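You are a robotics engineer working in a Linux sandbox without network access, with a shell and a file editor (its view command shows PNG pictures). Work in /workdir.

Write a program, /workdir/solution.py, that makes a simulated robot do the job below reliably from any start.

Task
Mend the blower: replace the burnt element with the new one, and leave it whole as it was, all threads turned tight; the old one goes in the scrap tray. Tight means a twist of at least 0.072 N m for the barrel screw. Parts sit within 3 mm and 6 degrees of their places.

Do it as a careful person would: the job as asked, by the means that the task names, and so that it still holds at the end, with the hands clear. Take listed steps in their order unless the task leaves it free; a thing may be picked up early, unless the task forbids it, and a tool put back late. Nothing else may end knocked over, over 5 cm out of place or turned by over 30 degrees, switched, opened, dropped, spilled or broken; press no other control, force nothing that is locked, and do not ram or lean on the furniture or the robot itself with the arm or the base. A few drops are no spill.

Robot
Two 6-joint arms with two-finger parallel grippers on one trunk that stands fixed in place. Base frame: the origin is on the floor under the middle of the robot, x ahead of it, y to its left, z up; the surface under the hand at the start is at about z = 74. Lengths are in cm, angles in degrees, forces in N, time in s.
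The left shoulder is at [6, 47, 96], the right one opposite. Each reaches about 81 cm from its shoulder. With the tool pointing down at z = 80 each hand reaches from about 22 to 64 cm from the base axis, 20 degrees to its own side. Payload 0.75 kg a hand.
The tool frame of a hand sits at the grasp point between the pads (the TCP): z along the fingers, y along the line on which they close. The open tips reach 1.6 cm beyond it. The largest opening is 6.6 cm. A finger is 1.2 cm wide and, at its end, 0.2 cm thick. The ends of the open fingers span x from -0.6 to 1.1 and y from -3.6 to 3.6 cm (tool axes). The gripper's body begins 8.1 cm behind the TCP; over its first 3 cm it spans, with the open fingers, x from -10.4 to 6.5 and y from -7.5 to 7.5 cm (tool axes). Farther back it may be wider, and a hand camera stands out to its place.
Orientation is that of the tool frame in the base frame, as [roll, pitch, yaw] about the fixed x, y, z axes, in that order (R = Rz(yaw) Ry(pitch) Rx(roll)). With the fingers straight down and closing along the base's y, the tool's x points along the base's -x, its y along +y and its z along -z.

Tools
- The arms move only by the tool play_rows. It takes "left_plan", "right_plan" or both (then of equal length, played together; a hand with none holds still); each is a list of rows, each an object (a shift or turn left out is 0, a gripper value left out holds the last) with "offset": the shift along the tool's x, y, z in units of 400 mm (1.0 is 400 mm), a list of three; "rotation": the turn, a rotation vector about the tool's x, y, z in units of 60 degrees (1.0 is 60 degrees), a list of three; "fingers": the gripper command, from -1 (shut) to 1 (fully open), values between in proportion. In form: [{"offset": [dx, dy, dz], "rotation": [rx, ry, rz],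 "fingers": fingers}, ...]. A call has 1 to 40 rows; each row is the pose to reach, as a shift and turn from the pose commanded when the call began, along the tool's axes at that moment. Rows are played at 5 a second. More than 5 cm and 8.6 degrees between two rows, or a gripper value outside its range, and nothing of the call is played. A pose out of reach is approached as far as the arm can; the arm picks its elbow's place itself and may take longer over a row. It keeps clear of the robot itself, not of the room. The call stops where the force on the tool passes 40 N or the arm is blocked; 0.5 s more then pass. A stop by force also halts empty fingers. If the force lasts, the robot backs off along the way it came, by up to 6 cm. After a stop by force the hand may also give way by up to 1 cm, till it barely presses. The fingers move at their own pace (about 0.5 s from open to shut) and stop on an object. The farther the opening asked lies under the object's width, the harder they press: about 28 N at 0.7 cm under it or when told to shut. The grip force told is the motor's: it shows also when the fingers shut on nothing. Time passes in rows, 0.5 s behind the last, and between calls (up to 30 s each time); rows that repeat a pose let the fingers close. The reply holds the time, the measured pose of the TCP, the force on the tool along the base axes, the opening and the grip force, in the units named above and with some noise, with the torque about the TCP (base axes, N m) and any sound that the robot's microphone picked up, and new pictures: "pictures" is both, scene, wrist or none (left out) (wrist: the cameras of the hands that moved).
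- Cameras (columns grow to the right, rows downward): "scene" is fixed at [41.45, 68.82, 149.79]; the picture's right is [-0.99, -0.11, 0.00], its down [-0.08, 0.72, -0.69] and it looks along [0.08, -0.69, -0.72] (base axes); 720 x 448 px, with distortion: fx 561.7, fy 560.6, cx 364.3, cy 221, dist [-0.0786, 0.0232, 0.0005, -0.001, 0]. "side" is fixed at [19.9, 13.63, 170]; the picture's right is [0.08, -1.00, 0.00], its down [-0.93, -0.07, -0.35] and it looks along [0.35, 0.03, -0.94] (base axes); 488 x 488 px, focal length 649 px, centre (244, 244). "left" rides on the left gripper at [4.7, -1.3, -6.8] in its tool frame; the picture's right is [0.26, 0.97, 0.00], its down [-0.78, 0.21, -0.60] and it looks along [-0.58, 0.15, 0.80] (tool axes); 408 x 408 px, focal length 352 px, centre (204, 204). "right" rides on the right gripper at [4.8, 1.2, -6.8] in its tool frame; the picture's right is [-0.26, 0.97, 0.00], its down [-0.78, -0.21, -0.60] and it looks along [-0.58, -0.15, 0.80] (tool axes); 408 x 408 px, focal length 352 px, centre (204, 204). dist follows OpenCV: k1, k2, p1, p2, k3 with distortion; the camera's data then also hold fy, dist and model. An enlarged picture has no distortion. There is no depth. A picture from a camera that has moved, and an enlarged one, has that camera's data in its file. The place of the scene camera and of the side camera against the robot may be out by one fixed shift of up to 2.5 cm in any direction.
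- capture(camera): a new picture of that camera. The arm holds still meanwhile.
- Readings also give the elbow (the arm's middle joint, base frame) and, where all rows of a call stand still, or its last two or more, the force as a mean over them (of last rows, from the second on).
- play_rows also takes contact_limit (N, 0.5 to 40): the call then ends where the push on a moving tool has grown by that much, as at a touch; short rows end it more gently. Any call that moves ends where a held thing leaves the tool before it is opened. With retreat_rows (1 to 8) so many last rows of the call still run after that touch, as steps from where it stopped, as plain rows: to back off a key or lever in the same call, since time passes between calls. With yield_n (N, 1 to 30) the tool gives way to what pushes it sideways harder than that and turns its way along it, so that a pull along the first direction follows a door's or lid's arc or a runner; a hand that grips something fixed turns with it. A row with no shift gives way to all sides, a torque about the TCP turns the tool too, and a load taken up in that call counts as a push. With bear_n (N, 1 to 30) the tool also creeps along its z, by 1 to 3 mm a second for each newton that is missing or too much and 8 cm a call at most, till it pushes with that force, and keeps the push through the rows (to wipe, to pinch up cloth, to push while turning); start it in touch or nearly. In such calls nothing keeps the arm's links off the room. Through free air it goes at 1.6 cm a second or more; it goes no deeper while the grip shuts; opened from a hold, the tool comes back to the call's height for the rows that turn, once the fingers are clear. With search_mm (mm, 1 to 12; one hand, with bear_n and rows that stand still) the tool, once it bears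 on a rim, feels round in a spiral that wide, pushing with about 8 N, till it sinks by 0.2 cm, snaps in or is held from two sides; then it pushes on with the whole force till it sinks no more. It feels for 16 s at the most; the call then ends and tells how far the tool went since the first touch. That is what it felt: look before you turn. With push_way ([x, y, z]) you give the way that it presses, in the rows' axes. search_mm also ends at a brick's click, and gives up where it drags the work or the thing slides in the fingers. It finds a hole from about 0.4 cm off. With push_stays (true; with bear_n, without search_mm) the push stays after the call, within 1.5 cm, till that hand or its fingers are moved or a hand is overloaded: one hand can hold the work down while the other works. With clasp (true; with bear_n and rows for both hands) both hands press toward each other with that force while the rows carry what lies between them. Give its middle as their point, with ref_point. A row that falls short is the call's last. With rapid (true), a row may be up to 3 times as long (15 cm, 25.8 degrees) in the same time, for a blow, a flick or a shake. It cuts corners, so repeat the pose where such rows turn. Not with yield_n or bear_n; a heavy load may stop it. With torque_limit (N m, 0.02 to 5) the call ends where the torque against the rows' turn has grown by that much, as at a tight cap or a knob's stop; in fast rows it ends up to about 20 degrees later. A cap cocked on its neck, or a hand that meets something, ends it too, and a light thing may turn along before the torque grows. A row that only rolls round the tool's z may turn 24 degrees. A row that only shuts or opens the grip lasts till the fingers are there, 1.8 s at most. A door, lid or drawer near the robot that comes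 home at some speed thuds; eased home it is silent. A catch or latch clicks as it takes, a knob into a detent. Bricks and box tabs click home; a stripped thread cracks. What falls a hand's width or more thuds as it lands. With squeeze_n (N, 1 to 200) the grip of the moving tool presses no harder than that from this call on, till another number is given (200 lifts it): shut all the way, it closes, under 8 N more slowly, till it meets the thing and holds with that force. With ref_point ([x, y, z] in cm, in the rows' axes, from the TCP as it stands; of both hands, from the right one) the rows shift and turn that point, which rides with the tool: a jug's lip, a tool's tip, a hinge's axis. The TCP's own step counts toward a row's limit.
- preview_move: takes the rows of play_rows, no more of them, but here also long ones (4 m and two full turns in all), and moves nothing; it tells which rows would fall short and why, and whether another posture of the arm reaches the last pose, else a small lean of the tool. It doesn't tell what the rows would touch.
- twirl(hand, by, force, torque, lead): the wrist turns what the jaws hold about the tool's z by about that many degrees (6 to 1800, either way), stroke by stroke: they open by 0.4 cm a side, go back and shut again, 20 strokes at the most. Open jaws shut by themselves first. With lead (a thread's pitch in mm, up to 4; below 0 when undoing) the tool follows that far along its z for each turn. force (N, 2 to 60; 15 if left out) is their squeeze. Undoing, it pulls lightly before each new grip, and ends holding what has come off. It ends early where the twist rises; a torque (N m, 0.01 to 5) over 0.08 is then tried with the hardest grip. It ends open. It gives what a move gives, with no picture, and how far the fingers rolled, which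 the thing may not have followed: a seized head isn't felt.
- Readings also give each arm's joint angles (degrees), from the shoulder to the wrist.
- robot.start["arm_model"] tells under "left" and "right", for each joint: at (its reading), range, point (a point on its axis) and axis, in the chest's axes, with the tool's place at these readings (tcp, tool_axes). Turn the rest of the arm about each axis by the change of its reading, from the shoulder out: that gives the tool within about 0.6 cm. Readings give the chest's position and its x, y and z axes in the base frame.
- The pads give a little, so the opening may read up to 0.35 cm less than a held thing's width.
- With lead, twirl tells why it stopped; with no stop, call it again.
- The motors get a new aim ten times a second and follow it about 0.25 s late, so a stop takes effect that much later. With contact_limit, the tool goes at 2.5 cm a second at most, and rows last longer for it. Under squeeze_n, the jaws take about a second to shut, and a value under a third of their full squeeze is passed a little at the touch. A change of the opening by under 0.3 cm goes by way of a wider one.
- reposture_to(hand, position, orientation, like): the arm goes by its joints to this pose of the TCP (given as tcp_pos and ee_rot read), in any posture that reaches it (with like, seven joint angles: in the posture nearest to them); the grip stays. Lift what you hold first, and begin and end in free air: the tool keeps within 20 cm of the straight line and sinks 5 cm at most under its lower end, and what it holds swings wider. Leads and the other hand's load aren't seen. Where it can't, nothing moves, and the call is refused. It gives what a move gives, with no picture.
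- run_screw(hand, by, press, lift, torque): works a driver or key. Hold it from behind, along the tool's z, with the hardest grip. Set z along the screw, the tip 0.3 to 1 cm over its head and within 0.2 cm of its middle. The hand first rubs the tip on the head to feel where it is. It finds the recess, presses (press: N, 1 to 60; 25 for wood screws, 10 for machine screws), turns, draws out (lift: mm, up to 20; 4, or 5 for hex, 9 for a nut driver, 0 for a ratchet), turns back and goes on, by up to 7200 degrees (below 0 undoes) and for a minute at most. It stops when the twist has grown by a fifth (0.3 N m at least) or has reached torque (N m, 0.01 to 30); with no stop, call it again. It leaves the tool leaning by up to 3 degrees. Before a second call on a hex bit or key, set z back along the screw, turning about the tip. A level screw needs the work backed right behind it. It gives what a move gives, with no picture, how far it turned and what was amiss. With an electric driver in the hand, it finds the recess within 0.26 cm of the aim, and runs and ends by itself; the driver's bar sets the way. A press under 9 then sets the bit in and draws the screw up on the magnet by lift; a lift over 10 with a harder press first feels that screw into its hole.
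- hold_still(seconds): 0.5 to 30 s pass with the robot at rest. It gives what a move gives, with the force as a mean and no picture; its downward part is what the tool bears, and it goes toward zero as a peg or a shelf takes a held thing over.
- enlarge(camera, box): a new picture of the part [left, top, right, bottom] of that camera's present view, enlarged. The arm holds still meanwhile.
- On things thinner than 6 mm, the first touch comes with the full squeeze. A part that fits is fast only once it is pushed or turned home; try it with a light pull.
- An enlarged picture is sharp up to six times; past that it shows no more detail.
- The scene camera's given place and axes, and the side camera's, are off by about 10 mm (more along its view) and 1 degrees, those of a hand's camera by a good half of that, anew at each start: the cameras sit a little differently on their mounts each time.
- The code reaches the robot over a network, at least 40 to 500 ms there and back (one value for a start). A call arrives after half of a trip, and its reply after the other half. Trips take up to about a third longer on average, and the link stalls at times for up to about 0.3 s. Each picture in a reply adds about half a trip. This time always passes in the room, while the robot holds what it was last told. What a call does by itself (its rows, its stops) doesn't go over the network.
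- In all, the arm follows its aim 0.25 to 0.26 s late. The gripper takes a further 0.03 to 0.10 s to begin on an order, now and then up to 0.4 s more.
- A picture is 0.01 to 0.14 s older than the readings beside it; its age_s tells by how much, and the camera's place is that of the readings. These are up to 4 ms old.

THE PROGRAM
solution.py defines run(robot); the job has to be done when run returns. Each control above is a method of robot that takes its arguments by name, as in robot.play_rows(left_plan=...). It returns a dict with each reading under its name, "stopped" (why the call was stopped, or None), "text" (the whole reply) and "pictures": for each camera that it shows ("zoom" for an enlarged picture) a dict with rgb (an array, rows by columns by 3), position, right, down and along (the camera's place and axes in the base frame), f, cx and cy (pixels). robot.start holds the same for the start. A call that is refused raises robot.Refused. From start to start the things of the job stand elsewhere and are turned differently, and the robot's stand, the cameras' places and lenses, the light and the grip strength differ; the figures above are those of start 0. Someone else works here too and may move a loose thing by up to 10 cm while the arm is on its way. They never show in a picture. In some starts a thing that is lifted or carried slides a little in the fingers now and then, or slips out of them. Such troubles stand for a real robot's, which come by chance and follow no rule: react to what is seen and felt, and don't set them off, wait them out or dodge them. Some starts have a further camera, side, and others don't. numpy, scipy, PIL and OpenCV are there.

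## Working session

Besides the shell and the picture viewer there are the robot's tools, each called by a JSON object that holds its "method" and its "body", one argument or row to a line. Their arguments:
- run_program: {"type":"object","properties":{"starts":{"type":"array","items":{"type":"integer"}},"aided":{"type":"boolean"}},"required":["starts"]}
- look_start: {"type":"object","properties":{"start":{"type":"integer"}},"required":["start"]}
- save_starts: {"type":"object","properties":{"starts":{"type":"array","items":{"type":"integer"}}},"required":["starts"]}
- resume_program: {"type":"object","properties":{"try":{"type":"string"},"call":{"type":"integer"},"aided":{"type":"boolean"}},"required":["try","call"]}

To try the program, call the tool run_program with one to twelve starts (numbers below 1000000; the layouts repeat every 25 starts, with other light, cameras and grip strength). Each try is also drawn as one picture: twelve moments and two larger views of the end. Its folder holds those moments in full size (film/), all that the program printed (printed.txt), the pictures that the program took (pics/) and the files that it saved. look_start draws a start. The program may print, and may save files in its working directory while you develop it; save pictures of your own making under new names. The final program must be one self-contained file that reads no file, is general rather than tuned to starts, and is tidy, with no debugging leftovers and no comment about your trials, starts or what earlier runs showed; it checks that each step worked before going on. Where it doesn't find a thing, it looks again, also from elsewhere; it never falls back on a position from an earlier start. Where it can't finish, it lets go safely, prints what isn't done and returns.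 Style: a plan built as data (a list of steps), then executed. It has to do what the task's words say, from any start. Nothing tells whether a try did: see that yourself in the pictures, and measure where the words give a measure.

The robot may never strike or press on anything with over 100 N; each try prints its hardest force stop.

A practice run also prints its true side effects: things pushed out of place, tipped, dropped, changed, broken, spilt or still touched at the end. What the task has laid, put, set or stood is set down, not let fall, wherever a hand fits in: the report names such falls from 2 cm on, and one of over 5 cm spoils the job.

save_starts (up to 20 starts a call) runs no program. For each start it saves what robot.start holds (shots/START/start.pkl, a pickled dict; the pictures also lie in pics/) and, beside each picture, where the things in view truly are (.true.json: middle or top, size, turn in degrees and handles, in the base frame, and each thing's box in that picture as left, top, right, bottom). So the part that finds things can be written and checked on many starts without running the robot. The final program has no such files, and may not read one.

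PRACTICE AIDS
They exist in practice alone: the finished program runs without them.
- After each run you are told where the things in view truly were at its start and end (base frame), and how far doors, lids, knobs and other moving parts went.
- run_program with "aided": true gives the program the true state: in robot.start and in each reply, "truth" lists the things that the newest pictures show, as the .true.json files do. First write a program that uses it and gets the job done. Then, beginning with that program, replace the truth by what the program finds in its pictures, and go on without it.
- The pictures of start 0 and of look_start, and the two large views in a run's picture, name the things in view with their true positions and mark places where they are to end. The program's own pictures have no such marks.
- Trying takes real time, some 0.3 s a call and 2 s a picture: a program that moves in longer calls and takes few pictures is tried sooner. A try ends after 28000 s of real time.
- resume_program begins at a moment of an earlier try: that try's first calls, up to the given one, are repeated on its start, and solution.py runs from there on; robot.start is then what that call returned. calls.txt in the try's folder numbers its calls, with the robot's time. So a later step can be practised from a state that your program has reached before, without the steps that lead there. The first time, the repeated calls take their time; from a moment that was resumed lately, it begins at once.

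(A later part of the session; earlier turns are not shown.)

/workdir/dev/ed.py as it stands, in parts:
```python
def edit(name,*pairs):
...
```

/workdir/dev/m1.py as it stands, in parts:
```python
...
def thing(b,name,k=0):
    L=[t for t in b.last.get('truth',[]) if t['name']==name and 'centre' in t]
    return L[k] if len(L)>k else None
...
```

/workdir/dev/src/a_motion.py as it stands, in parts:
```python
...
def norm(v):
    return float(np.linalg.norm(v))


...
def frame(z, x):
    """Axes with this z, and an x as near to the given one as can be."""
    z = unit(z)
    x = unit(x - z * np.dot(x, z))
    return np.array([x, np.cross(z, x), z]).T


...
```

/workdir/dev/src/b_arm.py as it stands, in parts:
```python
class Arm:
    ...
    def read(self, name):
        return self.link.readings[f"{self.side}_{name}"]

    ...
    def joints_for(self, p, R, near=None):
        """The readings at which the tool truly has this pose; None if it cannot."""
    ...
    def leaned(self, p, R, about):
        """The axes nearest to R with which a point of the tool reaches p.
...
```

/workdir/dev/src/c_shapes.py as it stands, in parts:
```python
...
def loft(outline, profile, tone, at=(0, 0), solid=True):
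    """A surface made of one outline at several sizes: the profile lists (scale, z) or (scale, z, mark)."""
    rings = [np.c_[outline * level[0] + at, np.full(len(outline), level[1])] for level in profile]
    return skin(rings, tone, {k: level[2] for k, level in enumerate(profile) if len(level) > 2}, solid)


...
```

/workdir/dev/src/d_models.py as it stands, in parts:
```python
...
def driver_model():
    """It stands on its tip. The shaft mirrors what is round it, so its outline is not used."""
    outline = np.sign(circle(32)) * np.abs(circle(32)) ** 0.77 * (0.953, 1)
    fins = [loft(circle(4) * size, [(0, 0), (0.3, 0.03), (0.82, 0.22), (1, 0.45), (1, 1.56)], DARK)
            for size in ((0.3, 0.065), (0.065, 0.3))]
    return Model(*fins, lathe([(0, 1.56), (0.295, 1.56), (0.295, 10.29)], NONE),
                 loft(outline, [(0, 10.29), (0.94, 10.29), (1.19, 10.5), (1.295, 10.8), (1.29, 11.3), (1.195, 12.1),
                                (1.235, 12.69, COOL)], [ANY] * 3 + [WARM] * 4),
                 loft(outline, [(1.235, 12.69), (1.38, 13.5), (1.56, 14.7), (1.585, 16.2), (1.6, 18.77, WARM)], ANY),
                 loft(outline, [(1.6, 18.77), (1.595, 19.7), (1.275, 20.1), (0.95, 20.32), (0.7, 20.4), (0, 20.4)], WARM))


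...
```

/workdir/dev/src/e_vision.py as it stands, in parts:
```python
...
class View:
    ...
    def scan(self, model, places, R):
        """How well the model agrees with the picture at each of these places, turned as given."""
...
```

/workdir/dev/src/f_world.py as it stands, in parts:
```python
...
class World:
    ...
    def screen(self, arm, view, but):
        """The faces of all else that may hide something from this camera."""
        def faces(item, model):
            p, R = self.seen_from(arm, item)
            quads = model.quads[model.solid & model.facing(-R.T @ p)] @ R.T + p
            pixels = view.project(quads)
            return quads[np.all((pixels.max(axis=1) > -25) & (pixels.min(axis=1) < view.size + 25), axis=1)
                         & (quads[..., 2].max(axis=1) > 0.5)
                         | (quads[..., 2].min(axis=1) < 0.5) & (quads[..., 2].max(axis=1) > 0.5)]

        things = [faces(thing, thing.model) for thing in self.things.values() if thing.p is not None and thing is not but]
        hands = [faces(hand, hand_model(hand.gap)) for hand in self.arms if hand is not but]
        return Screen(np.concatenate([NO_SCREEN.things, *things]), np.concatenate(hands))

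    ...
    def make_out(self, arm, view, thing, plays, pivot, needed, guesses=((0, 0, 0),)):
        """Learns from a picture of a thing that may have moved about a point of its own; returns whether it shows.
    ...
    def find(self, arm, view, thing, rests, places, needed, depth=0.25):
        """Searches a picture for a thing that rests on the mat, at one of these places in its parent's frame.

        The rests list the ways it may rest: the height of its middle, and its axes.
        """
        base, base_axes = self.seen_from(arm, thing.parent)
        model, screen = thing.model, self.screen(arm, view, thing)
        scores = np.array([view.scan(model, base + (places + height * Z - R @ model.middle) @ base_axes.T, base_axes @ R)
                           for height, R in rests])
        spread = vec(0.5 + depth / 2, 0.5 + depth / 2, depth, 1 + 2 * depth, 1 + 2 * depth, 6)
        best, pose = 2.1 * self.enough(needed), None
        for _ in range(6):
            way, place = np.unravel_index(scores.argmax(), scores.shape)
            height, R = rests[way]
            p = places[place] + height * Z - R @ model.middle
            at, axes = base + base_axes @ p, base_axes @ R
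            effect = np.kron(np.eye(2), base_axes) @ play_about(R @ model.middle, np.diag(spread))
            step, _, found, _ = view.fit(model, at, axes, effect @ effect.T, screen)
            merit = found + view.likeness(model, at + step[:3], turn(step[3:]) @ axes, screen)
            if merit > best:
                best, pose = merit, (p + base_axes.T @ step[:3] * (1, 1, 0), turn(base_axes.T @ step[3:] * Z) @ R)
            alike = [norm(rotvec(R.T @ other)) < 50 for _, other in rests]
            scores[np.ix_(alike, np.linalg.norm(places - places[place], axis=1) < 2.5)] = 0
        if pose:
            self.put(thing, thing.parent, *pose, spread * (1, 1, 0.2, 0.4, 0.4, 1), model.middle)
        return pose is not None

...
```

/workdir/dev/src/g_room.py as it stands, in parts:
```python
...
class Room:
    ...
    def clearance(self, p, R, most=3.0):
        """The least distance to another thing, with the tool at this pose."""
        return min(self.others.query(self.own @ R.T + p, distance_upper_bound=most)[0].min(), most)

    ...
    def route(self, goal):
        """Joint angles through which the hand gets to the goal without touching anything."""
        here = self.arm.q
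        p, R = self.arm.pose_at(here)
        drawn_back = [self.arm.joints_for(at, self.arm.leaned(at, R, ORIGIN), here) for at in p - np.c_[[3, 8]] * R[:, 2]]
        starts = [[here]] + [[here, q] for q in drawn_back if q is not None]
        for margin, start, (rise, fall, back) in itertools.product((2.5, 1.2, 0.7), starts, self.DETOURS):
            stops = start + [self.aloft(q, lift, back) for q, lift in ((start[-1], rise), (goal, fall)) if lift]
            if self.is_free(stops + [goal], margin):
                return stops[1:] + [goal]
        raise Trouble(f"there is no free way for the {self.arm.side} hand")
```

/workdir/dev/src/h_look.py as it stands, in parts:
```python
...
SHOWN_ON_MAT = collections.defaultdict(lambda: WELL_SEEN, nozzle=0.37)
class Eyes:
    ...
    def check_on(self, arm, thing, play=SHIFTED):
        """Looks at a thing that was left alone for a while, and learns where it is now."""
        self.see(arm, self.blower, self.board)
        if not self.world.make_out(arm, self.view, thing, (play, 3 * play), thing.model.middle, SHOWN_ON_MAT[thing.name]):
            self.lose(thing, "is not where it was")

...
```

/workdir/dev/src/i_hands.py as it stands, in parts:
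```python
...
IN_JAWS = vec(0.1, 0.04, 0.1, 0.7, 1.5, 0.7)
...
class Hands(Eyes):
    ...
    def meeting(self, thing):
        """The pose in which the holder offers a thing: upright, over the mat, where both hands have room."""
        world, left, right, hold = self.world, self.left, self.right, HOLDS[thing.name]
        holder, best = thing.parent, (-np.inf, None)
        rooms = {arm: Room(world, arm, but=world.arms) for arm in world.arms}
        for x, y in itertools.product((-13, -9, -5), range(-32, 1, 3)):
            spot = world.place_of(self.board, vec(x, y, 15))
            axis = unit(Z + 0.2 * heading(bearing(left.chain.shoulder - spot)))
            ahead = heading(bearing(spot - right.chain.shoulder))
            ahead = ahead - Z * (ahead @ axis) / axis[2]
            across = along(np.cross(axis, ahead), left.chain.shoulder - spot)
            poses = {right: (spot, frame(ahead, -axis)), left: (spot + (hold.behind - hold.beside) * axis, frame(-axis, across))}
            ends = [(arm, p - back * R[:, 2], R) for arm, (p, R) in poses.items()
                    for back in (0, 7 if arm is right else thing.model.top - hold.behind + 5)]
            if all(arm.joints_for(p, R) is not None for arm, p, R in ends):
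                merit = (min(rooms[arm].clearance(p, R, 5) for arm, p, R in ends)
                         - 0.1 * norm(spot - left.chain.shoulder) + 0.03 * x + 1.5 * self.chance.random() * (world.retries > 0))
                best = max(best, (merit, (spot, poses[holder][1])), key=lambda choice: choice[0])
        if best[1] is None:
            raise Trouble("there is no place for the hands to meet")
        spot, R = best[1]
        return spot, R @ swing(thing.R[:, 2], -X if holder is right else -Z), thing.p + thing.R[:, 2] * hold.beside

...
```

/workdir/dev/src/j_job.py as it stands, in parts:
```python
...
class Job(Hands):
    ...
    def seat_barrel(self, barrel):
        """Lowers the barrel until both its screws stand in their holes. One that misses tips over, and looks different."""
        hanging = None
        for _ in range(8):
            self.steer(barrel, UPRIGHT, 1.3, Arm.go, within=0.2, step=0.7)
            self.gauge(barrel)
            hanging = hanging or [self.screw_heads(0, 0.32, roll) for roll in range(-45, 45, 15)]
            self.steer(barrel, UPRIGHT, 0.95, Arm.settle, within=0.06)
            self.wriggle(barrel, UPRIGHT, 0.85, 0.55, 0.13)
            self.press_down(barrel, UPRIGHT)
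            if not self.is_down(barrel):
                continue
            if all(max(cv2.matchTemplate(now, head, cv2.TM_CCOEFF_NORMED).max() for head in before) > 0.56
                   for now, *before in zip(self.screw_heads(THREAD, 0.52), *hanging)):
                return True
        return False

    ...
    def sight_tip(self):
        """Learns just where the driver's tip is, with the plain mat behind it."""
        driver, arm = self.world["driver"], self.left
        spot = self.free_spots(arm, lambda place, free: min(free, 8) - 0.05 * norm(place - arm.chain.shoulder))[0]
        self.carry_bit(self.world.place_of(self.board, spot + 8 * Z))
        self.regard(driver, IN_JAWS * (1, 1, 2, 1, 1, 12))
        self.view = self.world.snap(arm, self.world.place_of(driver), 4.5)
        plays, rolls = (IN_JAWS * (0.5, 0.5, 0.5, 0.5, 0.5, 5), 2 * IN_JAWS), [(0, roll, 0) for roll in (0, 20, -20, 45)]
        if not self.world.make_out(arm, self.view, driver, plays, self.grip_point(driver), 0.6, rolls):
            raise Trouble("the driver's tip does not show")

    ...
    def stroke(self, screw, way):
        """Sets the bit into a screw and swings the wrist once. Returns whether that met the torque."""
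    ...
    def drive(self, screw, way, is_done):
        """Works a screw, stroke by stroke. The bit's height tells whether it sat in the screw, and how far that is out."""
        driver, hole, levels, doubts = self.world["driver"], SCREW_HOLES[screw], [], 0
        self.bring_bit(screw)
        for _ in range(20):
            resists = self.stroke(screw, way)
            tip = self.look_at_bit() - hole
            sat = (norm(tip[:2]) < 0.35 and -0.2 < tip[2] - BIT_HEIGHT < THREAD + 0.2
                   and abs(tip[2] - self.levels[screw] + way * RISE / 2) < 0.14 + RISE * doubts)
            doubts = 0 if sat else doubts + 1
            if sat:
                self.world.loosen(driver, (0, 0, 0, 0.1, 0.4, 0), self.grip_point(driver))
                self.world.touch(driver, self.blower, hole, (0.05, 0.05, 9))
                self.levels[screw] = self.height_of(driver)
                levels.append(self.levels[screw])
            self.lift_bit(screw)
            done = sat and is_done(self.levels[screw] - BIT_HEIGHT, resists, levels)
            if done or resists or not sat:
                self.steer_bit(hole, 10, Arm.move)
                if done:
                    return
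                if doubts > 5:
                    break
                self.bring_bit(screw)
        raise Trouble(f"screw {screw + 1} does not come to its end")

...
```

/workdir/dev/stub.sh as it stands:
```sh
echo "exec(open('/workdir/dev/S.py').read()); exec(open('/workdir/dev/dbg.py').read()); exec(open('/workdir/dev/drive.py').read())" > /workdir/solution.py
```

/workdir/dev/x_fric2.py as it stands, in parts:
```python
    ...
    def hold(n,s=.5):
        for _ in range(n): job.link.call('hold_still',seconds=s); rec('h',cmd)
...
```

```bash
cd /workdir; cat dev/dbg.py; cat dev/fails.py; cat dev/lg.sh
```

```text
# development hooks: logging of observations, truth comparison, state pickles
import json,os
NPIC=[0]; SPENT={}; LOG=[]; CALLS=[0]; VERB=[1]; TRUTH={}; PLAYS=[]; SCREWS=[]
_call=Link.call
def call(self,name,**kw):
    t0=time.time(); s0=self.readings['time']; r=_call(self,name,**kw); CALLS[0]+=1; NPIC[0]+=name in('capture','enlarge'); e=SPENT.setdefault(name,[0,0,0]); e[0]+=1; e[1]+=time.time()-t0; e[2]+=self.readings['time']-s0
    for t in r.get('truth',[]):
        if 'centre' in t: TRUTH[t['name']]=dict(t,call=CALLS[0])
    s=[(t['centre'],t['yaw'],t['tilt']) for t in r.get('truth',[]) if 'barrel screw' in t['name'] and 'centre' in t]
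    if s: SCREWS[:]=s
    if r.get('stopped') and VERB[0]: print('      ! call',CALLS[0],r['stopped'][:90])
    h=[l for l in r.get('text','').split('\n') if 'heard' in l]
    if h and VERB[0]: print('      ~ call',CALLS[0],h)
    return r
Link.call=call
def _all(w,arm):
    LOG[-1]['all']={t.name:w.seen_from(arm,t) for t in w.things.values() if t.p is not None}
    LOG[-1]['sketch']=[t.name for t in w.things.values() if t.model is not MODELS[t.name]]
    LOG[-1]['hands']=[(h.gap,*w.seen_from(arm,h)) for h in w.arms]
_match=World.match
def match(self,arm,view,item):
    p0,R0=self.seen_from(arm,item)
    f,lesson=_match(self,arm,view,item); p,R=lesson[:2]
    name=item.side+' hand' if isinstance(item,Arm) else item.name
    if not getattr(view,'logged',0):
        view.logged=1; LOG.append(dict(view=dict(k=NPIC[0],f=view.f,cx=view.centre[0]+.5,cy=view.centre[1]+.5),call=CALLS[0],arm=arm.side,gap=arm.gap,items=[])); _all(self,arm)
    LOG[-1]['items'].append((name,p0,R0,p,R,f))
    if name not in LOG[-1]['all']: _all(self,arm)
    if VERB[0]>1: print('      obs',CALLS[0],arm.side[0],name,'%.2f'%f,'d',R.T@(p-p0),R.T@rotvec(R@R0.T))
    return f,lesson
World.match=match
_learn=World.learn
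def learn(self,viewer,*a):
    _learn(self,viewer,*a)
    if isinstance(viewer,Arm): _all(self,viewer)
World.learn=learn
_play=Arm.play
def play(self,path,free=True):
    q0,s0=self.q,self.play_state.copy(); boost=1; r=_play(self,path,free); PLAYS.append((CALLS[0],self.side,q0,s0,path[-1],len(path),free,boost,self.q,self.play_state.copy()))
    if not r: print('      STALL',CALLS[0],self.side,self.q,[l for l in self.link.readings['text'].split('\n') if not l.startswith(('time:','left','right','chest'))])
    return r
Arm.play=play
def savelog(name='log.pkl'):
    for e in LOG: e['view'].update(back=e['view']['k']-NPIC[0]-1,dir=os.getcwd())
    pickle.dump(LOG,open(name,'wb')); pickle.dump(PLAYS,open('plays.pkl','wb'))
def dump(job,name,**more):
    w=job.world; w.catch_up(); ref=lambda x:None if x is None else ('arm',x.side) if isinstance(x,Arm) else ('thing',x.name)
    S=dict(more,time=job.link.readings['time'],tcp=job.link.readings['left_tcp_pos'],calls=CALLS[0],spread=w.spread,arms={a.side:(a.errors,a.play_state,w.joints[a],w.mounts[a]) for a in w.arms},
       things={t.name:(ref(t.parent),t.p,t.R) for t in w.things.values()},model=job.link.robot.start['arm_model'],sketch=[t.name for t in w.things.values() if t.model is not MODELS[t.name]],
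       notes={k:v for k,v in vars(job).items() if isinstance(v,(dict,list,float,int,np.ndarray))})
    pickle.dump(S,open(name,'wb'))
def restore(cls,robot,name):
    S=pickle.load(open(name,'rb')); robot.start['arm_model']=S['model']; robot.start['pictures']=START['pictures']
    job=cls(robot); w=job.world; CALLS[0]=S['calls']; w.spread=S['spread']
    for a in w.arms: a.errors,a.play_state,w.joints[a],w.mounts[a]=S['arms'][a.side]
    for n,(par,p,R) in S['things'].items():
        t=w[n]; t.p,t.R=p,R; t.parent=None if par is None else w[par[1]] if par[0]=='thing' else getattr(w,par[1])
    for n in S.get('sketch',[]): w[n].model=SKETCHES[n]
    n=S['notes']; job.last_seen.update(n.pop('last_seen')); vars(job).update(n); return job
TN={'new element':('new element',vec(0,0,2.15)),'burnt element':('burnt element',vec(0,0,2.15)),'tray':('scrap tray',vec(0,0,1.4)),'driver':('cross screwdriver',vec(0,0,10.2)),
    'nozzle':('nozzle',vec(0,0,2.2)),'guard':('heat guard',vec(0,0,2.9)),'barrel':('steel barrel',vec(0,0,3.75)),'sleeve':('sleeve',vec(0,0,2.9)),'blower':('hand blower',vec(3.75,0,-4.55))}
def compare(job,*names):
    w=job.world; out=[]
    for n in names:
        T=[t for k,t in TRUTH.items() if TN[n][0] in k and ('hand blower'!=TN[n][0] or 'board' not in k)]
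        if w[n].p is None or not T: out.append(n+' ?'); continue
        t=T[0]; p,R=w.relative(w[n],None)
        out.append('%s err%s tilt %.1f/%s yaw %.0f/%s%s'%(n,p+R@TN[n][1]-t['centre'],angle_between(R[:,2],Z),t['tilt'],bearing(R[:,0]) if R[2,2]>.7 else bearing(R[:,2]),t['yaw'],'' if t['call']==CALLS[0] else ' (old %d)'%(CALLS[0]-t['call'])))
    print('   =',CALLS[0],'; '.join(out))
_shut=Hands.shut
def shut(self,arm,thing):
    p,R=self.world.relative(thing,arm); sf=arm.set_fingers; gaps=[]
    arm.set_fingers=lambda *a,**k:(sf(*a,**k),gaps.append(arm.gap))[0]
    try: _shut(self,arm,thing)
    finally:
        del arm.set_fingers
        h=-p@R[:,2]
        if VERB[0]: print('   shut',CALLS[0],arm.side,thing.name,'gap',gaps[:1],'h %.2f'%h,'off',p+R[:,2]*h,'axis',R[:,2])
Hands.shut=shut

def _tr(name,part='centre'): return [t[part] for k,t in TRUTH.items() if name in k]
_stroke=Job.stroke
def stroke(self,screw,way):
    c=CALLS[0]; r=_stroke(self,screw,way)
    if VERB[0]: print('   stroke',CALLS[0],'n',CALLS[0]-c,screw,way,r,'M',self.left.read('moment')[2],'q7',round(self.left.q[5]),'pre',self.world.relative(self.world['driver'],self.blower)[0]-SCREW_HOLES[screw],end=' ')
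    return r
Job.stroke=stroke
_touch=World.touch
def touch(self,thing,base,place,within):
    p=self.relative(thing,base)[0]-place; t0=thing.p; _touch(self,thing,base,place,within)
    if VERB[0]: print('TOUCH' if within[0]>1 else 'sat',p,'tip',thing.p,'d',thing.p-t0,end='\n' if within[0]>1 else ' ')
World.touch=touch
_lift=Job.lift_bit
def lift_bit(self,screw):
    if VERB[0]: print('at',self.world.relative(self.world['driver'],self.blower)[0]-SCREW_HOLES[screw],'fit',' '.join('%s%.0f'%(i[0][:3],100*i[5]) for i in LOG[-1]['items']),[s[0][2] for s in SCREWS])
    _lift(self,screw)
Job.lift_bit=lift_bit
_sight=Job.sight_tip
def sight_tip(self):
    d=self.world['driver']; p0=d.p; _sight(self)
    if VERB[0]: print('   sight',CALLS[0],d.p,'d',d.p-p0,'roll %.0f'%bearing(d.R[:,0]),'gap',self.left.gap,'fit',[round(i[5],2) for e in LOG[-2:] for i in e['items']])
Job.sight_tip=sight_tip
_gauge=Job.gauge
def gauge(self,thing,*a):
    h=_gauge(self,thing,*a); p,R=self.world.relative(thing,self.blower)
    if VERB[0]: print('   gauge',CALLS[0],thing.name,p,rotvec(R),'fit',' '.join('%s%.0f'%(i[0][:3],100*i[5]) for i in LOG[-1]['items'] if i[5] is not None),'F',self.left.read('wrist_force'))
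    return h
Job.gauge=gauge
_pins=Job.sight_pins
def sight_pins(self,thing):
    r0=bearing(thing.R[:,0]); ps=World.pin_scores; sc=[]
    World.pin_scores=lambda *a:(sc.append(ps(*a)),sc[-1])[1]
    try: _pins(self,thing)
    finally: World.pin_scores=ps; print('   pins',CALLS[0],'roll %.1f -> %.1f'%(r0,bearing(thing.R[:,0])),sc,[round(i[5],2) for e in LOG[-2:] for i in e['items']])
Job.sight_pins=sight_pins
_heads=Job.screw_heads; HANG=[]
def screw_heads(self,risen,half,roll=0):
    h=_heads(self,risen,half,roll)
    if risen: print('   heads',CALLS[0],[round(float(cv2.matchTemplate(a,b,cv2.TM_CCOEFF_NORMED).max()),2) for a,b in zip(h,HANG)],SCREWS)
    elif roll==0: HANG[:]=h
    return h
Job.screw_heads=screw_heads
_choose=Hands.choose_grip
def choose_grip(self,thing):
    t0=time.process_time(); g=_choose(self,thing); room=Room(self.world,g.arm,g.opening,but=(thing,self.other(g.arm))); p,R,d=self.grip_pose(room,thing,g)
    if VERB[0]: print('   grip',g.arm.side,np.round(g[1:],2),'depth %.2f lean %.0f leeway %.2f'%(d,angle_between(R[:,2],-Z),room.leeway(p,R,0)),'at',thing.p+thing.R@thing.model.middle,round(bearing(thing.R[:,2])),'cpu %.1f'%(time.process_time()-t0))
    return g
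Hands.choose_grip=choose_grip
def traced(cls,name):
    f=getattr(cls,name)
    def g(self,*a,**k):
        if VERB[0]: print('  >',CALLS[0],name,*[x.name for x in a if isinstance(x,Thing)],flush=True)
        return f(self,*a,**k)
    setattr(cls,name,g)
for _n in 'seek locate pick_lying pick_standing lay_handily hand_over park pull_off find_pins check_blower is_fast seat_barrel sight_pins'.split(): traced(Job,_n)
# python3 dev/fails.py cols size run:name:calls ... ; refits (tight prior) with green/red
import sys
_a=sys.argv; sys.argv=['x']; __name__='m'
exec(open('/workdir/dev/refit.py').read()); sys.argv=_a
ims=[];lab=[]; cols,size=map(int,_a[1:3]); sg=float(os.environ.get('SIG',.15))
for spec in _a[3:]:
    run,name,calls=spec.split(':')
    for e in load(run,calls.split(',')):
        if name not in [i[0] for i in e['items']]: continue
        v,m,p,R,scr,f,n,d,r=refit(e,name,SKETCHES[name] if name in e.get('sketch',[]) else None,sig=(sg,)*3+(sg*7,)*3)
        f0=[i[5] for i in e['items'] if i[0]==name][-1]; print(run,e['call'],f0,'%.2f'%f,n,d,r)
        if n>=15: ims.append(draw(v,m,p,R,scr,size,not os.environ.get('FULL'))); lab.append('%s %d %s %.2f>%.2f'%(run[9:],e['call'],e['arm'][0],f0 or 0,f))
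mont(ims,'/workdir/pics/a.png',cols,size,lab)
# lg.sh RUN FROMSTEP TOSTEP
awk -v a="^STEP $2 " -v b="^STEP $3 " '$0~a{f=1} $0~b{f=0} f' /workdir/runs/$1/log.txt | sed 's/\[array.*)\]//; s/fit //; s/new element/ne/g; s/  */ /g; s/\[ /[/g' | cut -c1-${4:-170}
```

```bash
cd /workdir; cat > /tmp/e.py <<'EOF'
exec(open('/workdir/dev/ed.py').read())
edit('d_models.py',("""loft(outline, [(1.6, 18.77), (1.595, 19.7), (1.275, 20.1), (0.95, 20.32), (0.7, 20.4), (0, 20.4)], WARM))""",
"""loft(outline, [(1.6, 18.77), (1.595, 19.7), (1.275, 20.1), (0.95, 20.32), (0.7, 20.4), (0, 20.4)],
                      WARM))"""))
edit('f_world.py',("""        things = [faces(thing, thing.model) for thing in self.things.values() if thing.p is not None and thing is not but]
""","""        things = [faces(each, each.model) for each in self.things.values() if each.p is not None and each is not but]
"""),
("""        scores = np.array([view.scan(model, base + (places + height * Z - R @ model.middle) @ base_axes.T, base_axes @ R)
                           for height, R in rests])
""","""        scores = np.array([view.scan(model, base + (places + height * Z - R @ model.middle) @ base_axes.T,
                                     base_axes @ R) for height, R in rests])
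"""))
edit('g_room.py',("""        drawn_back = [self.arm.joints_for(at, self.arm.leaned(at, R, ORIGIN), here) for at in p - np.c_[[3, 8]] * R[:, 2]]
""","""        drawn_back = [self.arm.joints_for(at, self.arm.leaned(at, R, ORIGIN), here)
                      for at in (p - 3 * R[:, 2], p - 8 * R[:, 2])]
"""))
edit('h_look.py',("""        if not self.world.make_out(arm, self.view, thing, (play, 3 * play), thing.model.middle, SHOWN_ON_MAT[thing.name]):
""","""        needed = SHOWN_ON_MAT[thing.name]
        if not self.world.make_out(arm, self.view, thing, (play, 3 * play), thing.model.middle, needed):
"""))
edit('i_hands.py',("""            poses = {right: (spot, frame(ahead, -axis)), left: (spot + (hold.behind - hold.beside) * axis, frame(-axis, across))}
""","""            poses = {right: (spot, frame(ahead, -axis)),
                     left: (spot + (hold.behind - hold.beside) * axis, frame(-axis, across))}
"""),
("""                merit = (min(rooms[arm].clearance(p, R, 5) for arm, p, R in ends)
                         - 0.1 * norm(spot - left.chain.shoulder) + 0.03 * x + 1.5 * self.chance.random() * (world.retries > 0))
""","""                merit = (min(rooms[arm].clearance(p, R, 5) for arm, p, R in ends) + 0.03 * x
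                         - 0.1 * norm(spot - left.chain.shoulder) + 1.5 * self.chance.random() * (world.retries > 0))
"""))
edit('j_job.py',('''        """Lowers the barrel until both its screws stand in their holes. One that misses tips over, and looks different."""
''','''        """Lowers the barrel until both its screws stand in their holes. One that misses is seen to tip over."""
'''),
("""        plays, rolls = (IN_JAWS * (0.5, 0.5, 0.5, 0.5, 0.5, 5), 2 * IN_JAWS), [(0, roll, 0) for roll in (0, 20, -20, 45)]
""","""        plays = IN_JAWS * (0.5, 0.5, 0.5, 0.5, 0.5, 5), 2 * IN_JAWS
        rolls = [(0, roll, 0) for roll in (0, 20, -20, 45)]
"""),
('''        """Works a screw, stroke by stroke. The bit's height tells whether it sat in the screw, and how far that is out."""
''','''        """Works a screw, stroke by stroke. The bit's height tells if it sat in the screw, and how far that is out."""
'''))
EOF
python3 /tmp/e.py; python3 dev/lint.py; awk 'length>120{print FILENAME": "FNR": "length}' dev/src/*.py; sh dev/stub.sh; cat dev/cfg.json
```

```text
unused look_over None
2295 lines; longest 120 ; over 120: 0
{"verb":1,"cap":4000}
```

{"method": "run_program", "body": {
  "starts": [160,171,163,162,173,166,172,150,152,155,157,169],
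  "aided": true
}}

```text
start 160: the program ran to its end; ended at 1585 s after 1118 calls; force stops 0; side effects: none; picture: runs/081_start160/film.png
truly, at the start (base frame, cm): steel barrel middle [40.5, 14.0, 88.1], turned -90.0 degrees; heat guard middle [40.5, 14.0, 87.3], turned -90.0 degrees; new element middle [52.7, 3.9, 76.0], turned 155.0 degrees; nozzle middle [40.5, 14.0, 93.5], turned -90.0 degrees; scrap tray top [46.0, -16.0, 75.3], turned -90.0 degrees; cross screwdriver middle [29.0, -10.0, 76.4], turned 90.0 degrees; scrap tray middle [46.0, -16.0, 76.3], turned -90.0 degrees; hand blower middle [44.2, 14.0, 79.8], turned -90.0 degrees; blower kit board middle [39.0, 14.0, 74.9], turned -90.0 degrees; blower leaflet middle [74.0, 5.9, 87.3], turned -95.0 degrees
truly, at the end (base frame, cm): steel barrel middle [40.7, 13.9, 88.1], turned -90.0 degrees; heat guard middle [40.7, 13.9, 87.3], turned -90.0 degrees; new element middle [40.6, 13.9, 86.6], turned 88.0 degrees; barrel screw middle [40.6, 10.8, 84.4], turned 46.0 degrees; nozzle middle [40.7, 13.9, 93.5], turned -87.0 degrees; burnt element middle [45.9, -16.6, 76.5], turned 0.0 degrees; scrap tray top [46.1, -16.0, 75.3], turned -90.0 degrees; hand blower middle [44.4, 13.9, 79.8], turned -90.0 degrees; cross screwdriver middle [29.2, -10.1, 76.4], turned 90.0 degrees; blower kit board middle [39.0, 14.0, 74.9], turned -90.0 degrees; scrap tray middle [46.1, -16.0, 76.3], turned -90.0 degrees
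@1118 The blower is mended.
@1118 END call 1118 real 2245 wall 22:40:52 cpu 198 cwd /workdir/runs/081_start160 MB 214 {'play_rows': [809.0, 1709

start 171: the program ran to its end; ended at 1477 s after 1062 calls; force stops 0; side effects: bl diffuser broken; picture: runs/081_start171/film.png
truly, at the start (base frame, cm): ceramic diffuser middle [40.5, 19.0, 90.4], turned -90.0 degrees; steel barrel middle [40.5, 19.0, 88.1], turned -90.0 degrees; heat guard middle [40.5, 19.0, 87.3], turned -90.0 degrees; new element middle [33.7, 29.0, 76.0], turned 153.0 degrees; nozzle middle [40.5, 19.0, 93.5], turned -90.0 degrees; scrap tray top [46.0, -11.0, 75.3], turned -90.0 degrees; cross screwdriver middle [29.0, -5.0, 76.4], turned 90.0 degrees; hand blower middle [44.3, 19.0, 79.8], turned -90.0 degrees; scrap tray middle [46.0, -11.0, 76.3], turned -90.0 degrees; blower kit board middle [39.0, 19.0, 74.9], turned -90.0 degrees; blower leaflet middle [68.6, 12.4, 87.3], turned -88.0 degrees
truly, at the end (base frame, cm): mica sleeve middle [40.7, 18.8, 87.3], turned -93.0 degrees; ceramic diffuser middle [-810.2, 805.0, -6000.0], turned 109.0 degrees; steel barrel middle [29.1, 36.0, 79.3], turned 179.0 degrees; heat guard middle [50.7, 49.2, 77.8], turned -89.0 degrees; new element middle [33.9, 28.9, 76.1], turned 153.0 degrees; barrel screw middle [32.1, 36.0, 75.7], turned -160.0 degrees; nozzle middle [40.4, 55.1, 77.1], turned -90.0 degrees; burnt element middle [40.7, 18.8, 86.6], turned -90.0 degrees; scrap tray top [46.1, -11.1, 75.3], turned -90.0 degrees; hand blower middle [44.4, 18.8, 79.8], turned -90.0 degrees; blower kit board middle [39.1, 18.9, 74.9], turned -90.0 degrees; cross screwdriver middle [29.3, -5.0, 76.4], turned 89.0 degrees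; scrap tray middle [46.1, -11.1, 76.3], turned -90.0 degrees
@851 Setback in 'take off sleeve': the sleeve does not show in the jaws
@886 Setback in 'take off sleeve': the sleeve is not to be seen
@918 Setback in 'take off sleeve': the sleeve is not to be seen
@950 Setback in 'take off sleeve': the sleeve is not to be seen
...
@1016 Setback in 'take off sleeve': the sleeve is not to be seen
@1053 Setback in 'take off sleeve': the sleeve is not to be seen
@1062 Not done: take off sleeve; scrap burnt element; put on new element; put on sleeve; put on barrel; tighten 0; t
@1062 END call 1062 real 2011 wall 22:36:19 cpu 188 cwd /workdir/runs/081_start171 MB 251 {'play_rows': [799.0, 1538

start 163: the program ran to its end; ended at 2212 s after 1448 calls; force stops 0; side effects: none; picture: runs/081_start163/film.png
truly, at the start (base frame, cm): steel barrel middle [50.5, 14.0, 88.1], turned -90.0 degrees; heat guard middle [50.5, 14.0, 87.3], turned -90.0 degrees; new element middle [46.2, 3.1, 76.0], turned 36.0 degrees; nozzle middle [50.5, 14.0, 93.5], turned -90.0 degrees; scrap tray top [54.6, -10.4, 75.3], turned -95.0 degrees; cross screwdriver middle [39.0, -10.0, 76.4], turned 90.0 degrees; hand blower middle [54.2, 14.0, 79.8], turned -90.0 degrees; blower kit board middle [49.0, 14.0, 74.9], turned -90.0 degrees; scrap tray middle [54.6, -10.4, 76.3], turned -95.0 degrees
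truly, at the end (base frame, cm): steel barrel middle [50.8, 13.9, 88.1], turned -90.0 degrees; heat guard middle [50.9, 13.9, 87.3], turned -90.0 degrees; new element middle [50.8, 13.8, 86.6], turned -88.0 degrees; barrel screw middle [50.8, 10.7, 84.4], turned -33.0 degrees; nozzle middle [50.8, 13.9, 93.5], turned -91.0 degrees; burnt element middle [55.0, -10.8, 76.5], turned 0.0 degrees; scrap tray top [54.7, -10.4, 75.3], turned -95.0 degrees; cross screwdriver middle [39.2, -10.0, 76.4], turned 89.0 degrees; hand blower middle [54.5, 13.8, 79.8], turned -90.0 degrees; blower kit board middle [49.1, 14.0, 74.9], turned -90.0 degrees; scrap tray middle [54.7, -10.4, 76.3], turned -95.0 degrees
@959 Setback in 'tighten 0': the driver does not show in the jaws
@988 Setback in 'tighten 0': the right arm stopped in row 15 (right hand): the held thing left the tool; the comman
@1448 The blower is mended.
@1448 END call 1448 real 3008 wall 22:53:00 cpu 251 cwd /workdir/runs/081_start163 MB 243 {'play_rows': [1078.0, 231

start 162: the program ran to its end; ended at 1809 s after 1154 calls; force stops 0; side effects: none; picture: runs/081_start162/film.png
truly, at the start (base frame, cm): steel barrel middle [40.5, 19.0, 88.1], turned -90.0 degrees; heat guard middle [40.5, 19.0, 87.3], turned -90.0 degrees; new element middle [33.9, 1.4, 76.0], turned -83.0 degrees; nozzle middle [40.5, 19.0, 93.5], turned -90.0 degrees; scrap tray top [46.0, -11.0, 75.3], turned -90.0 degrees; cross screwdriver middle [29.0, -5.0, 76.4], turned 90.0 degrees; scrap tray middle [46.0, -11.0, 76.3], turned -90.0 degrees; hand blower middle [44.2, 19.0, 79.8], turned -90.0 degrees; blower kit board middle [39.0, 19.0, 74.9], turned -90.0 degrees; blower leaflet middle [68.8, 17.8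, 87.3], turned -95.0 degrees
truly, at the end (base frame, cm): ceramic diffuser middle [40.7, 18.9, 90.4], turned -91.0 degrees; steel barrel middle [40.7, 18.8, 88.1], turned -90.0 degrees; heat guard middle [40.8, 18.8, 87.3], turned -90.0 degrees; new element middle [40.7, 18.9, 86.6], turned 87.0 degrees; barrel screw middle [40.7, 15.8, 84.4], turned 56.0 degrees; nozzle middle [40.7, 18.8, 93.5], turned -90.0 degrees; burnt element middle [45.4, -11.2, 76.4], turned 1.0 degrees; scrap tray top [46.0, -11.0, 75.3], turned -90.0 degrees; hand blower middle [44.4, 18.9, 79.8], turned -90.0 degrees; blower kit board middle [39.1, 19.0, 74.9], turned -90.0 degrees; cross screwdriver middle [29.0, -5.0, 76.4], turned 90.0 degrees; scrap tray middle [46.0, -11.0, 76.3], turned -90.0 degrees
@1154 The blower is mended.
@1154 END call 1154 real 2570 wall 22:45:10 cpu 195 cwd /workdir/runs/081_start162 MB 211 {'play_rows': [850.0, 1984

start 173: the program ran to its end; ended at 1993 s after 1400 calls; force stops 0; side effects: none; picture: runs/081_start173/film.png
truly, at the start (base frame, cm): steel barrel middle [40.5, 14.0, 88.1], turned -90.0 degrees; heat guard middle [40.5, 14.0, 87.3], turned -90.0 degrees; new element middle [44.4, -4.0, 76.0], turned 21.0 degrees; nozzle middle [40.5, 14.0, 93.5], turned -90.0 degrees; scrap tray top [46.0, -16.0, 75.3], turned -90.0 degrees; cross screwdriver middle [29.0, -10.0, 76.4], turned 90.0 degrees; hand blower middle [44.3, 14.0, 79.8], turned -90.0 degrees; scrap tray middle [46.0, -16.0, 76.3], turned -90.0 degrees; blower kit board middle [39.0, 14.0, 74.9], turned -90.0 degrees; blower leaflet middle [67.2, 7.6, 87.3], turned -90.0 degrees
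truly, at the end (base frame, cm): ceramic diffuser middle [40.7, 13.8, 90.4], turned -97.0 degrees; steel barrel middle [40.7, 13.7, 88.1], turned -89.0 degrees; heat guard middle [40.7, 13.7, 87.3], turned -90.0 degrees; new element middle [40.7, 13.8, 86.6], turned 92.0 degrees; barrel screw middle [40.7, 10.7, 84.4], turned 50.0 degrees; nozzle middle [40.7, 13.7, 93.5], turned -100.0 degrees; burnt element middle [46.0, -16.4, 76.5], turned 4.0 degrees; scrap tray top [46.0, -16.1, 75.3], turned -90.0 degrees; hand blower middle [44.4, 13.8, 79.8], turned -90.0 degrees; cross screwdriver middle [29.2, -9.8, 76.4], turned 90.0 degrees; blower kit board middle [39.1, 13.9, 74.9], turned -90.0 degrees; scrap tray middle [46.0, -16.1, 76.3], turned -90.0 degrees
@1400 The blower is mended.
@1400 END call 1400 real 2824 wall 22:49:21 cpu 243 cwd /workdir/runs/081_start173 MB 214 {'play_rows': [1015.0, 216

start 166: the program ran to its end; ended at 1492 s after 1207 calls; force stops 0; side effects: none; picture: runs/081_start166/film.png
truly, at the start (base frame, cm): steel barrel middle [40.5, 9.0, 88.1], turned -90.0 degrees; heat guard middle [40.5, 9.0, 87.3], turned -90.0 degrees; new element middle [51.7, -4.8, 76.0], turned 123.0 degrees; nozzle middle [40.5, 9.0, 93.5], turned -90.0 degrees; scrap tray top [43.0, -15.6, 75.3], turned -169.0 degrees; hand blower middle [44.3, 9.0, 79.8], turned -90.0 degrees; cross screwdriver middle [29.0, -15.0, 76.4], turned 90.0 degrees; blower kit board middle [39.0, 9.0, 74.9], turned -90.0 degrees; scrap tray middle [43.0, -15.6, 76.3], turned -169.0 degrees; blower leaflet middle [70.2, 1.5, 87.3], turned -89.0 degrees
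truly, at the end (base frame, cm): ceramic diffuser middle [40.7, 8.9, 90.4], turned -90.0 degrees; steel barrel middle [40.6, 8.9, 88.1], turned -90.0 degrees; heat guard middle [40.7, 8.8, 87.3], turned -91.0 degrees; new element middle [40.6, 8.9, 86.6], turned 92.0 degrees; barrel screw middle [40.6, 5.8, 84.4], turned 45.0 degrees; nozzle middle [40.6, 8.9, 93.5], turned -89.0 degrees; burnt element middle [42.9, -16.3, 76.4], turned -74.0 degrees; scrap tray top [43.1, -15.5, 75.3], turned -169.0 degrees; cross screwdriver middle [29.2, -14.8, 76.4], turned 90.0 degrees; hand blower middle [44.4, 8.9, 79.8], turned -90.0 degrees; scrap tray middle [43.1, -15.5, 76.3], turned -169.0 degrees; blower kit board middle [39.0, 9.0, 74.9], turned -90.0 degrees
@1207 The blower is mended.
@1207 END call 1207 real 2302 wall 22:41:47 cpu 201 cwd /workdir/runs/081_start166 MB 223 {'play_rows': [896.0, 1808

start 172: the program ran to its end; ended at 1713 s after 1208 calls; force stops 0; side effects: none; picture: runs/081_start172/film.png
truly, at the start (base frame, cm): steel barrel middle [40.5, 24.0, 88.1], turned -90.0 degrees; heat guard middle [40.5, 24.0, 87.3], turned -90.0 degrees; new element middle [48.8, 11.6, 76.0], turned -151.0 degrees; nozzle middle [40.5, 24.0, 93.5], turned -90.0 degrees; scrap tray top [46.0, -6.0, 75.3], turned -90.0 degrees; cross screwdriver middle [29.0, 0.0, 76.4], turned 90.0 degrees; hand blower middle [44.2, 24.0, 79.8], turned -90.0 degrees; scrap tray middle [46.0, -6.0, 76.3], turned -90.0 degrees; blower kit board middle [39.0, 24.0, 74.9], turned -90.0 degrees
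truly, at the end (base frame, cm): ceramic diffuser middle [40.7, 23.9, 90.4], turned -91.0 degrees; steel barrel middle [40.7, 23.9, 88.1], turned -90.0 degrees; heat guard middle [40.7, 23.9, 87.3], turned -90.0 degrees; new element middle [40.6, 23.9, 86.6], turned 86.0 degrees; barrel screw middle [40.6, 20.8, 84.4], turned 91.0 degrees; nozzle middle [40.7, 23.9, 93.5], turned -89.0 degrees; burnt element middle [46.3, -6.5, 76.5], turned 3.0 degrees; scrap tray top [46.2, -6.0, 75.3], turned -90.0 degrees; hand blower middle [44.4, 23.9, 79.8], turned -90.0 degrees; blower kit board middle [39.0, 24.0, 74.9], turned -90.0 degrees; cross screwdriver middle [29.1, 0.1, 76.4], turned 90.0 degrees; scrap tray middle [46.2, -6.0, 76.3], turned -90.0 degrees
@1208 The blower is mended.
@1208 END call 1208 real 2470 wall 22:44:03 cpu 214 cwd /workdir/runs/081_start172 MB 231 {'play_rows': [883.0, 1895

start 150: the program ran to its end; ended at 1548 s after 1145 calls; force stops 0; side effects: none; picture: runs/081_start150/film.png
truly, at the start (base frame, cm): steel barrel middle [45.5, 24.0, 88.1], turned -90.0 degrees; heat guard middle [45.5, 24.0, 87.3], turned -90.0 degrees; new element middle [54.9, 2.4, 76.1], turned -71.0 degrees; nozzle middle [45.5, 24.0, 93.5], turned -90.0 degrees; scrap tray top [51.0, -6.0, 75.3], turned -90.0 degrees; cross screwdriver middle [34.0, 0.0, 76.4], turned 90.0 degrees; scrap tray middle [51.0, -6.0, 76.3], turned -90.0 degrees; hand blower middle [49.2, 24.0, 79.8], turned -90.0 degrees; blower kit board middle [44.0, 24.0, 74.9], turned -90.0 degrees
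truly, at the end (base frame, cm): steel barrel middle [45.8, 23.9, 88.1], turned -90.0 degrees; heat guard middle [45.8, 23.8, 87.3], turned -90.0 degrees; new element middle [45.7, 23.8, 86.6], turned -89.0 degrees; barrel screw middle [45.7, 20.7, 84.4], turned -21.0 degrees; nozzle middle [45.8, 23.9, 93.5], turned -90.0 degrees; burnt element middle [51.9, -6.3, 76.5], turned 1.0 degrees; scrap tray top [51.1, -6.1, 75.3], turned -90.0 degrees; hand blower middle [49.5, 23.8, 79.8], turned -90.0 degrees; blower kit board middle [44.1, 23.9, 74.9], turned -90.0 degrees; cross screwdriver middle [34.2, 0.2, 76.4], turned 90.0 degrees; scrap tray middle [51.1, -6.1, 76.3], turned -90.0 degrees
@1145 The blower is mended.
@1145 END call 1145 real 2267 wall 22:41:18 cpu 206 cwd /workdir/runs/081_start150 MB 224 {'play_rows': [827.0, 1745

start 152: the program ran to its end; ended at 1871 s after 1362 calls; force stops 0; side effects: none; picture: runs/081_start152/film.png
truly, at the start (base frame, cm): steel barrel middle [50.5, 19.0, 88.1], turned -90.0 degrees; heat guard middle [50.5, 19.0, 87.3], turned -90.0 degrees; new element middle [58.3, 8.6, 76.0], turned -179.0 degrees; nozzle middle [50.5, 19.0, 93.5], turned -90.0 degrees; scrap tray top [58.4, -4.3, 75.3], turned 7.0 degrees; cross screwdriver middle [39.0, -5.0, 76.4], turned 90.0 degrees; hand blower middle [54.3, 19.0, 79.8], turned -90.0 degrees; scrap tray middle [58.4, -4.3, 76.3], turned 7.0 degrees; blower kit board middle [49.0, 19.0, 74.9], turned -90.0 degrees
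truly, at the end (base frame, cm): ceramic diffuser middle [50.7, 18.9, 90.4], turned -92.0 degrees; steel barrel middle [50.7, 18.9, 88.1], turned -90.0 degrees; heat guard middle [50.7, 18.9, 87.3], turned -90.0 degrees; new element middle [50.7, 18.9, 86.6], turned 92.0 degrees; barrel screw middle [50.7, 15.8, 84.4], turned -33.0 degrees; nozzle middle [50.7, 18.9, 93.5], turned -92.0 degrees; burnt element middle [59.6, -3.7, 76.5], turned -143.0 degrees; scrap tray top [58.5, -4.3, 75.3], turned 7.0 degrees; hand blower middle [54.4, 18.9, 79.8], turned -90.0 degrees; blower kit board middle [49.1, 19.0, 74.9], turned -90.0 degrees; cross screwdriver middle [39.2, -4.8, 76.4], turned 90.0 degrees
@1362 The blower is mended.
@1362 END call 1362 real 2690 wall 22:47:11 cpu 214 cwd /workdir/runs/081_start152 MB 226 {'play_rows': [1026.0, 212

start 155: the program ran to its end; ended at 1823 s after 1243 calls; force stops 0; side effects: none; picture: runs/081_start155/film.png
truly, at the start (base frame, cm): steel barrel middle [40.5, 9.0, 88.1], turned -90.0 degrees; heat guard middle [40.5, 9.0, 87.3], turned -90.0 degrees; new element middle [47.8, -3.8, 76.0], turned 85.0 degrees; nozzle middle [40.5, 9.0, 93.5], turned -90.0 degrees; scrap tray top [46.8, -17.0, 75.3], turned 41.0 degrees; hand blower middle [44.2, 9.0, 79.8], turned -90.0 degrees; cross screwdriver middle [29.0, -15.0, 76.4], turned 90.0 degrees; blower kit board middle [39.0, 9.0, 74.9], turned -90.0 degrees; scrap tray middle [46.8, -17.0, 76.3], turned 41.0 degrees
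truly, at the end (base frame, cm): steel barrel middle [40.7, 8.8, 88.1], turned -90.0 degrees; heat guard middle [40.7, 8.8, 87.3], turned -90.0 degrees; new element middle [40.6, 8.9, 86.6], turned 93.0 degrees; barrel screw middle [40.6, 5.8, 84.4], turned 53.0 degrees; nozzle middle [40.7, 8.8, 93.5], turned -92.0 degrees; burnt element middle [46.5, -17.3, 76.4], turned -41.0 degrees; scrap tray top [46.9, -17.0, 75.3], turned 41.0 degrees; cross screwdriver middle [29.2, -15.0, 76.4], turned 90.0 degrees; hand blower middle [44.4, 8.9, 79.8], turned -90.0 degrees; scrap tray middle [46.9, -17.0, 76.3], turned 41.0 degrees; blower kit board middle [39.0, 9.0, 74.9], turned -90.0 degrees
@1243 The blower is mended.
@1243 END call 1243 real 2593 wall 22:46:05 cpu 209 cwd /workdir/runs/081_start155 MB 224 {'play_rows': [911.0, 1999

start 157: the program ran to its end; ended at 2214 s after 1568 calls; force stops 0; side effects: none; picture: runs/081_start157/film.png
truly, at the start (base frame, cm): steel barrel middle [40.5, 14.0, 88.1], turned -90.0 degrees; heat guard middle [40.5, 14.0, 87.3], turned -90.0 degrees; new element middle [51.5, -2.2, 76.0], turned -171.0 degrees; nozzle middle [40.5, 14.0, 93.5], turned -90.0 degrees; scrap tray top [46.0, -16.0, 75.3], turned -90.0 degrees; cross screwdriver middle [29.0, -10.0, 76.4], turned 90.0 degrees; hand blower middle [44.2, 14.0, 79.8], turned -90.0 degrees; blower kit board middle [39.0, 14.0, 74.9], turned -90.0 degrees; scrap tray middle [46.0, -16.0, 76.3], turned -90.0 degrees
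truly, at the end (base frame, cm): mica sleeve middle [40.6, 13.9, 87.3], turned -97.0 degrees; ceramic diffuser middle [40.6, 13.8, 90.4], turned -94.0 degrees; steel barrel middle [40.6, 13.8, 88.1], turned -89.0 degrees; heat guard middle [40.8, 44.1, 77.8], turned -90.0 degrees; new element middle [40.6, 13.9, 86.6], turned 90.0 degrees; barrel screw middle [42.2, 18.4, 76.4], turned -167.0 degrees; nozzle middle [50.6, 50.1, 77.1], turned -89.0 degrees; burnt element middle [46.2, -16.5, 76.5], turned 0.0 degrees; scrap tray top [46.0, -16.0, 75.3], turned -90.0 degrees; cross screwdriver middle [26.6, -22.0, 76.4], turned -120.0 degrees; hand blower middle [44.4, 13.9, 79.8], turned -90.0 degrees; blower kit board middle [39.0, 14.0, 74.9], turned -90.0 degrees; scrap tray middle [46.0, -16.0, 76.3], turned -90.0 degrees
@1068 Setback in 'tighten 0': screw 1 does not come to its end
@1230 Setback in 'tighten 0': screw 1 does not come to its end
@1391 Setback in 'tighten 0': the barrel does not show beside the driver's tip
@1444 Setback in 'tighten 0': the barrel does not show beside the driver's tip
...
@1485 Setback in 'tighten 0': the barrel does not show beside the driver's tip
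@1528 Setback in 'tighten 0': the barrel does not show beside the driver's tip
@1568 Not done: tighten 0; tighten 1; put back driver; put on guard; put on nozzle; clear hands
@1568 END call 1568 real 3006 wall 22:53:33 cpu 267 cwd /workdir/runs/081_start157 MB 220 {'play_rows': [1140.0, 229

start 169: the program ran to its end; ended at 1595 s after 1131 calls; force stops 0; side effects: none; picture: runs/081_start169/film.png
truly, at the start (base frame, cm): steel barrel middle [40.5, 14.0, 88.1], turned -90.0 degrees; heat guard middle [40.5, 14.0, 87.3], turned -90.0 degrees; new element middle [42.5, -0.6, 76.0], turned 177.0 degrees; nozzle middle [40.5, 14.0, 93.5], turned -90.0 degrees; scrap tray top [46.6, -10.7, 75.3], turned 25.0 degrees; hand blower middle [44.3, 14.0, 79.8], turned -90.0 degrees; cross screwdriver middle [29.0, -10.0, 76.4], turned 90.0 degrees; blower kit board middle [39.0, 14.0, 74.9], turned -90.0 degrees; scrap tray middle [46.6, -10.7, 76.3], turned 25.0 degrees; blower leaflet middle [70.8, 12.7, 87.3], turned -82.0 degrees
truly, at the end (base frame, cm): steel barrel middle [40.7, 13.9, 88.1], turned -90.0 degrees; heat guard middle [40.7, 13.8, 87.3], turned -90.0 degrees; new element middle [40.7, 13.8, 86.6], turned 87.0 degrees; barrel screw middle [40.7, 10.7, 84.4], turned 51.0 degrees; nozzle middle [40.7, 13.9, 93.5], turned -91.0 degrees; burnt element middle [46.1, -10.9, 76.5], turned -60.0 degrees; scrap tray top [46.7, -10.8, 75.3], turned 25.0 degrees; hand blower middle [44.5, 13.8, 79.8], turned -90.0 degrees; cross screwdriver middle [29.0, -9.9, 76.4], turned 89.0 degrees; blower kit board middle [39.1, 13.9, 74.9], turned -90.0 degrees; scrap tray middle [46.7, -10.8, 76.3], turned 25.0 degrees
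@1131 The blower is mended.
@1131 END call 1131 real 2366 wall 22:41:47 cpu 200 cwd /workdir/runs/081_start169 MB 237 {'play_rows': [820.0, 1830
```

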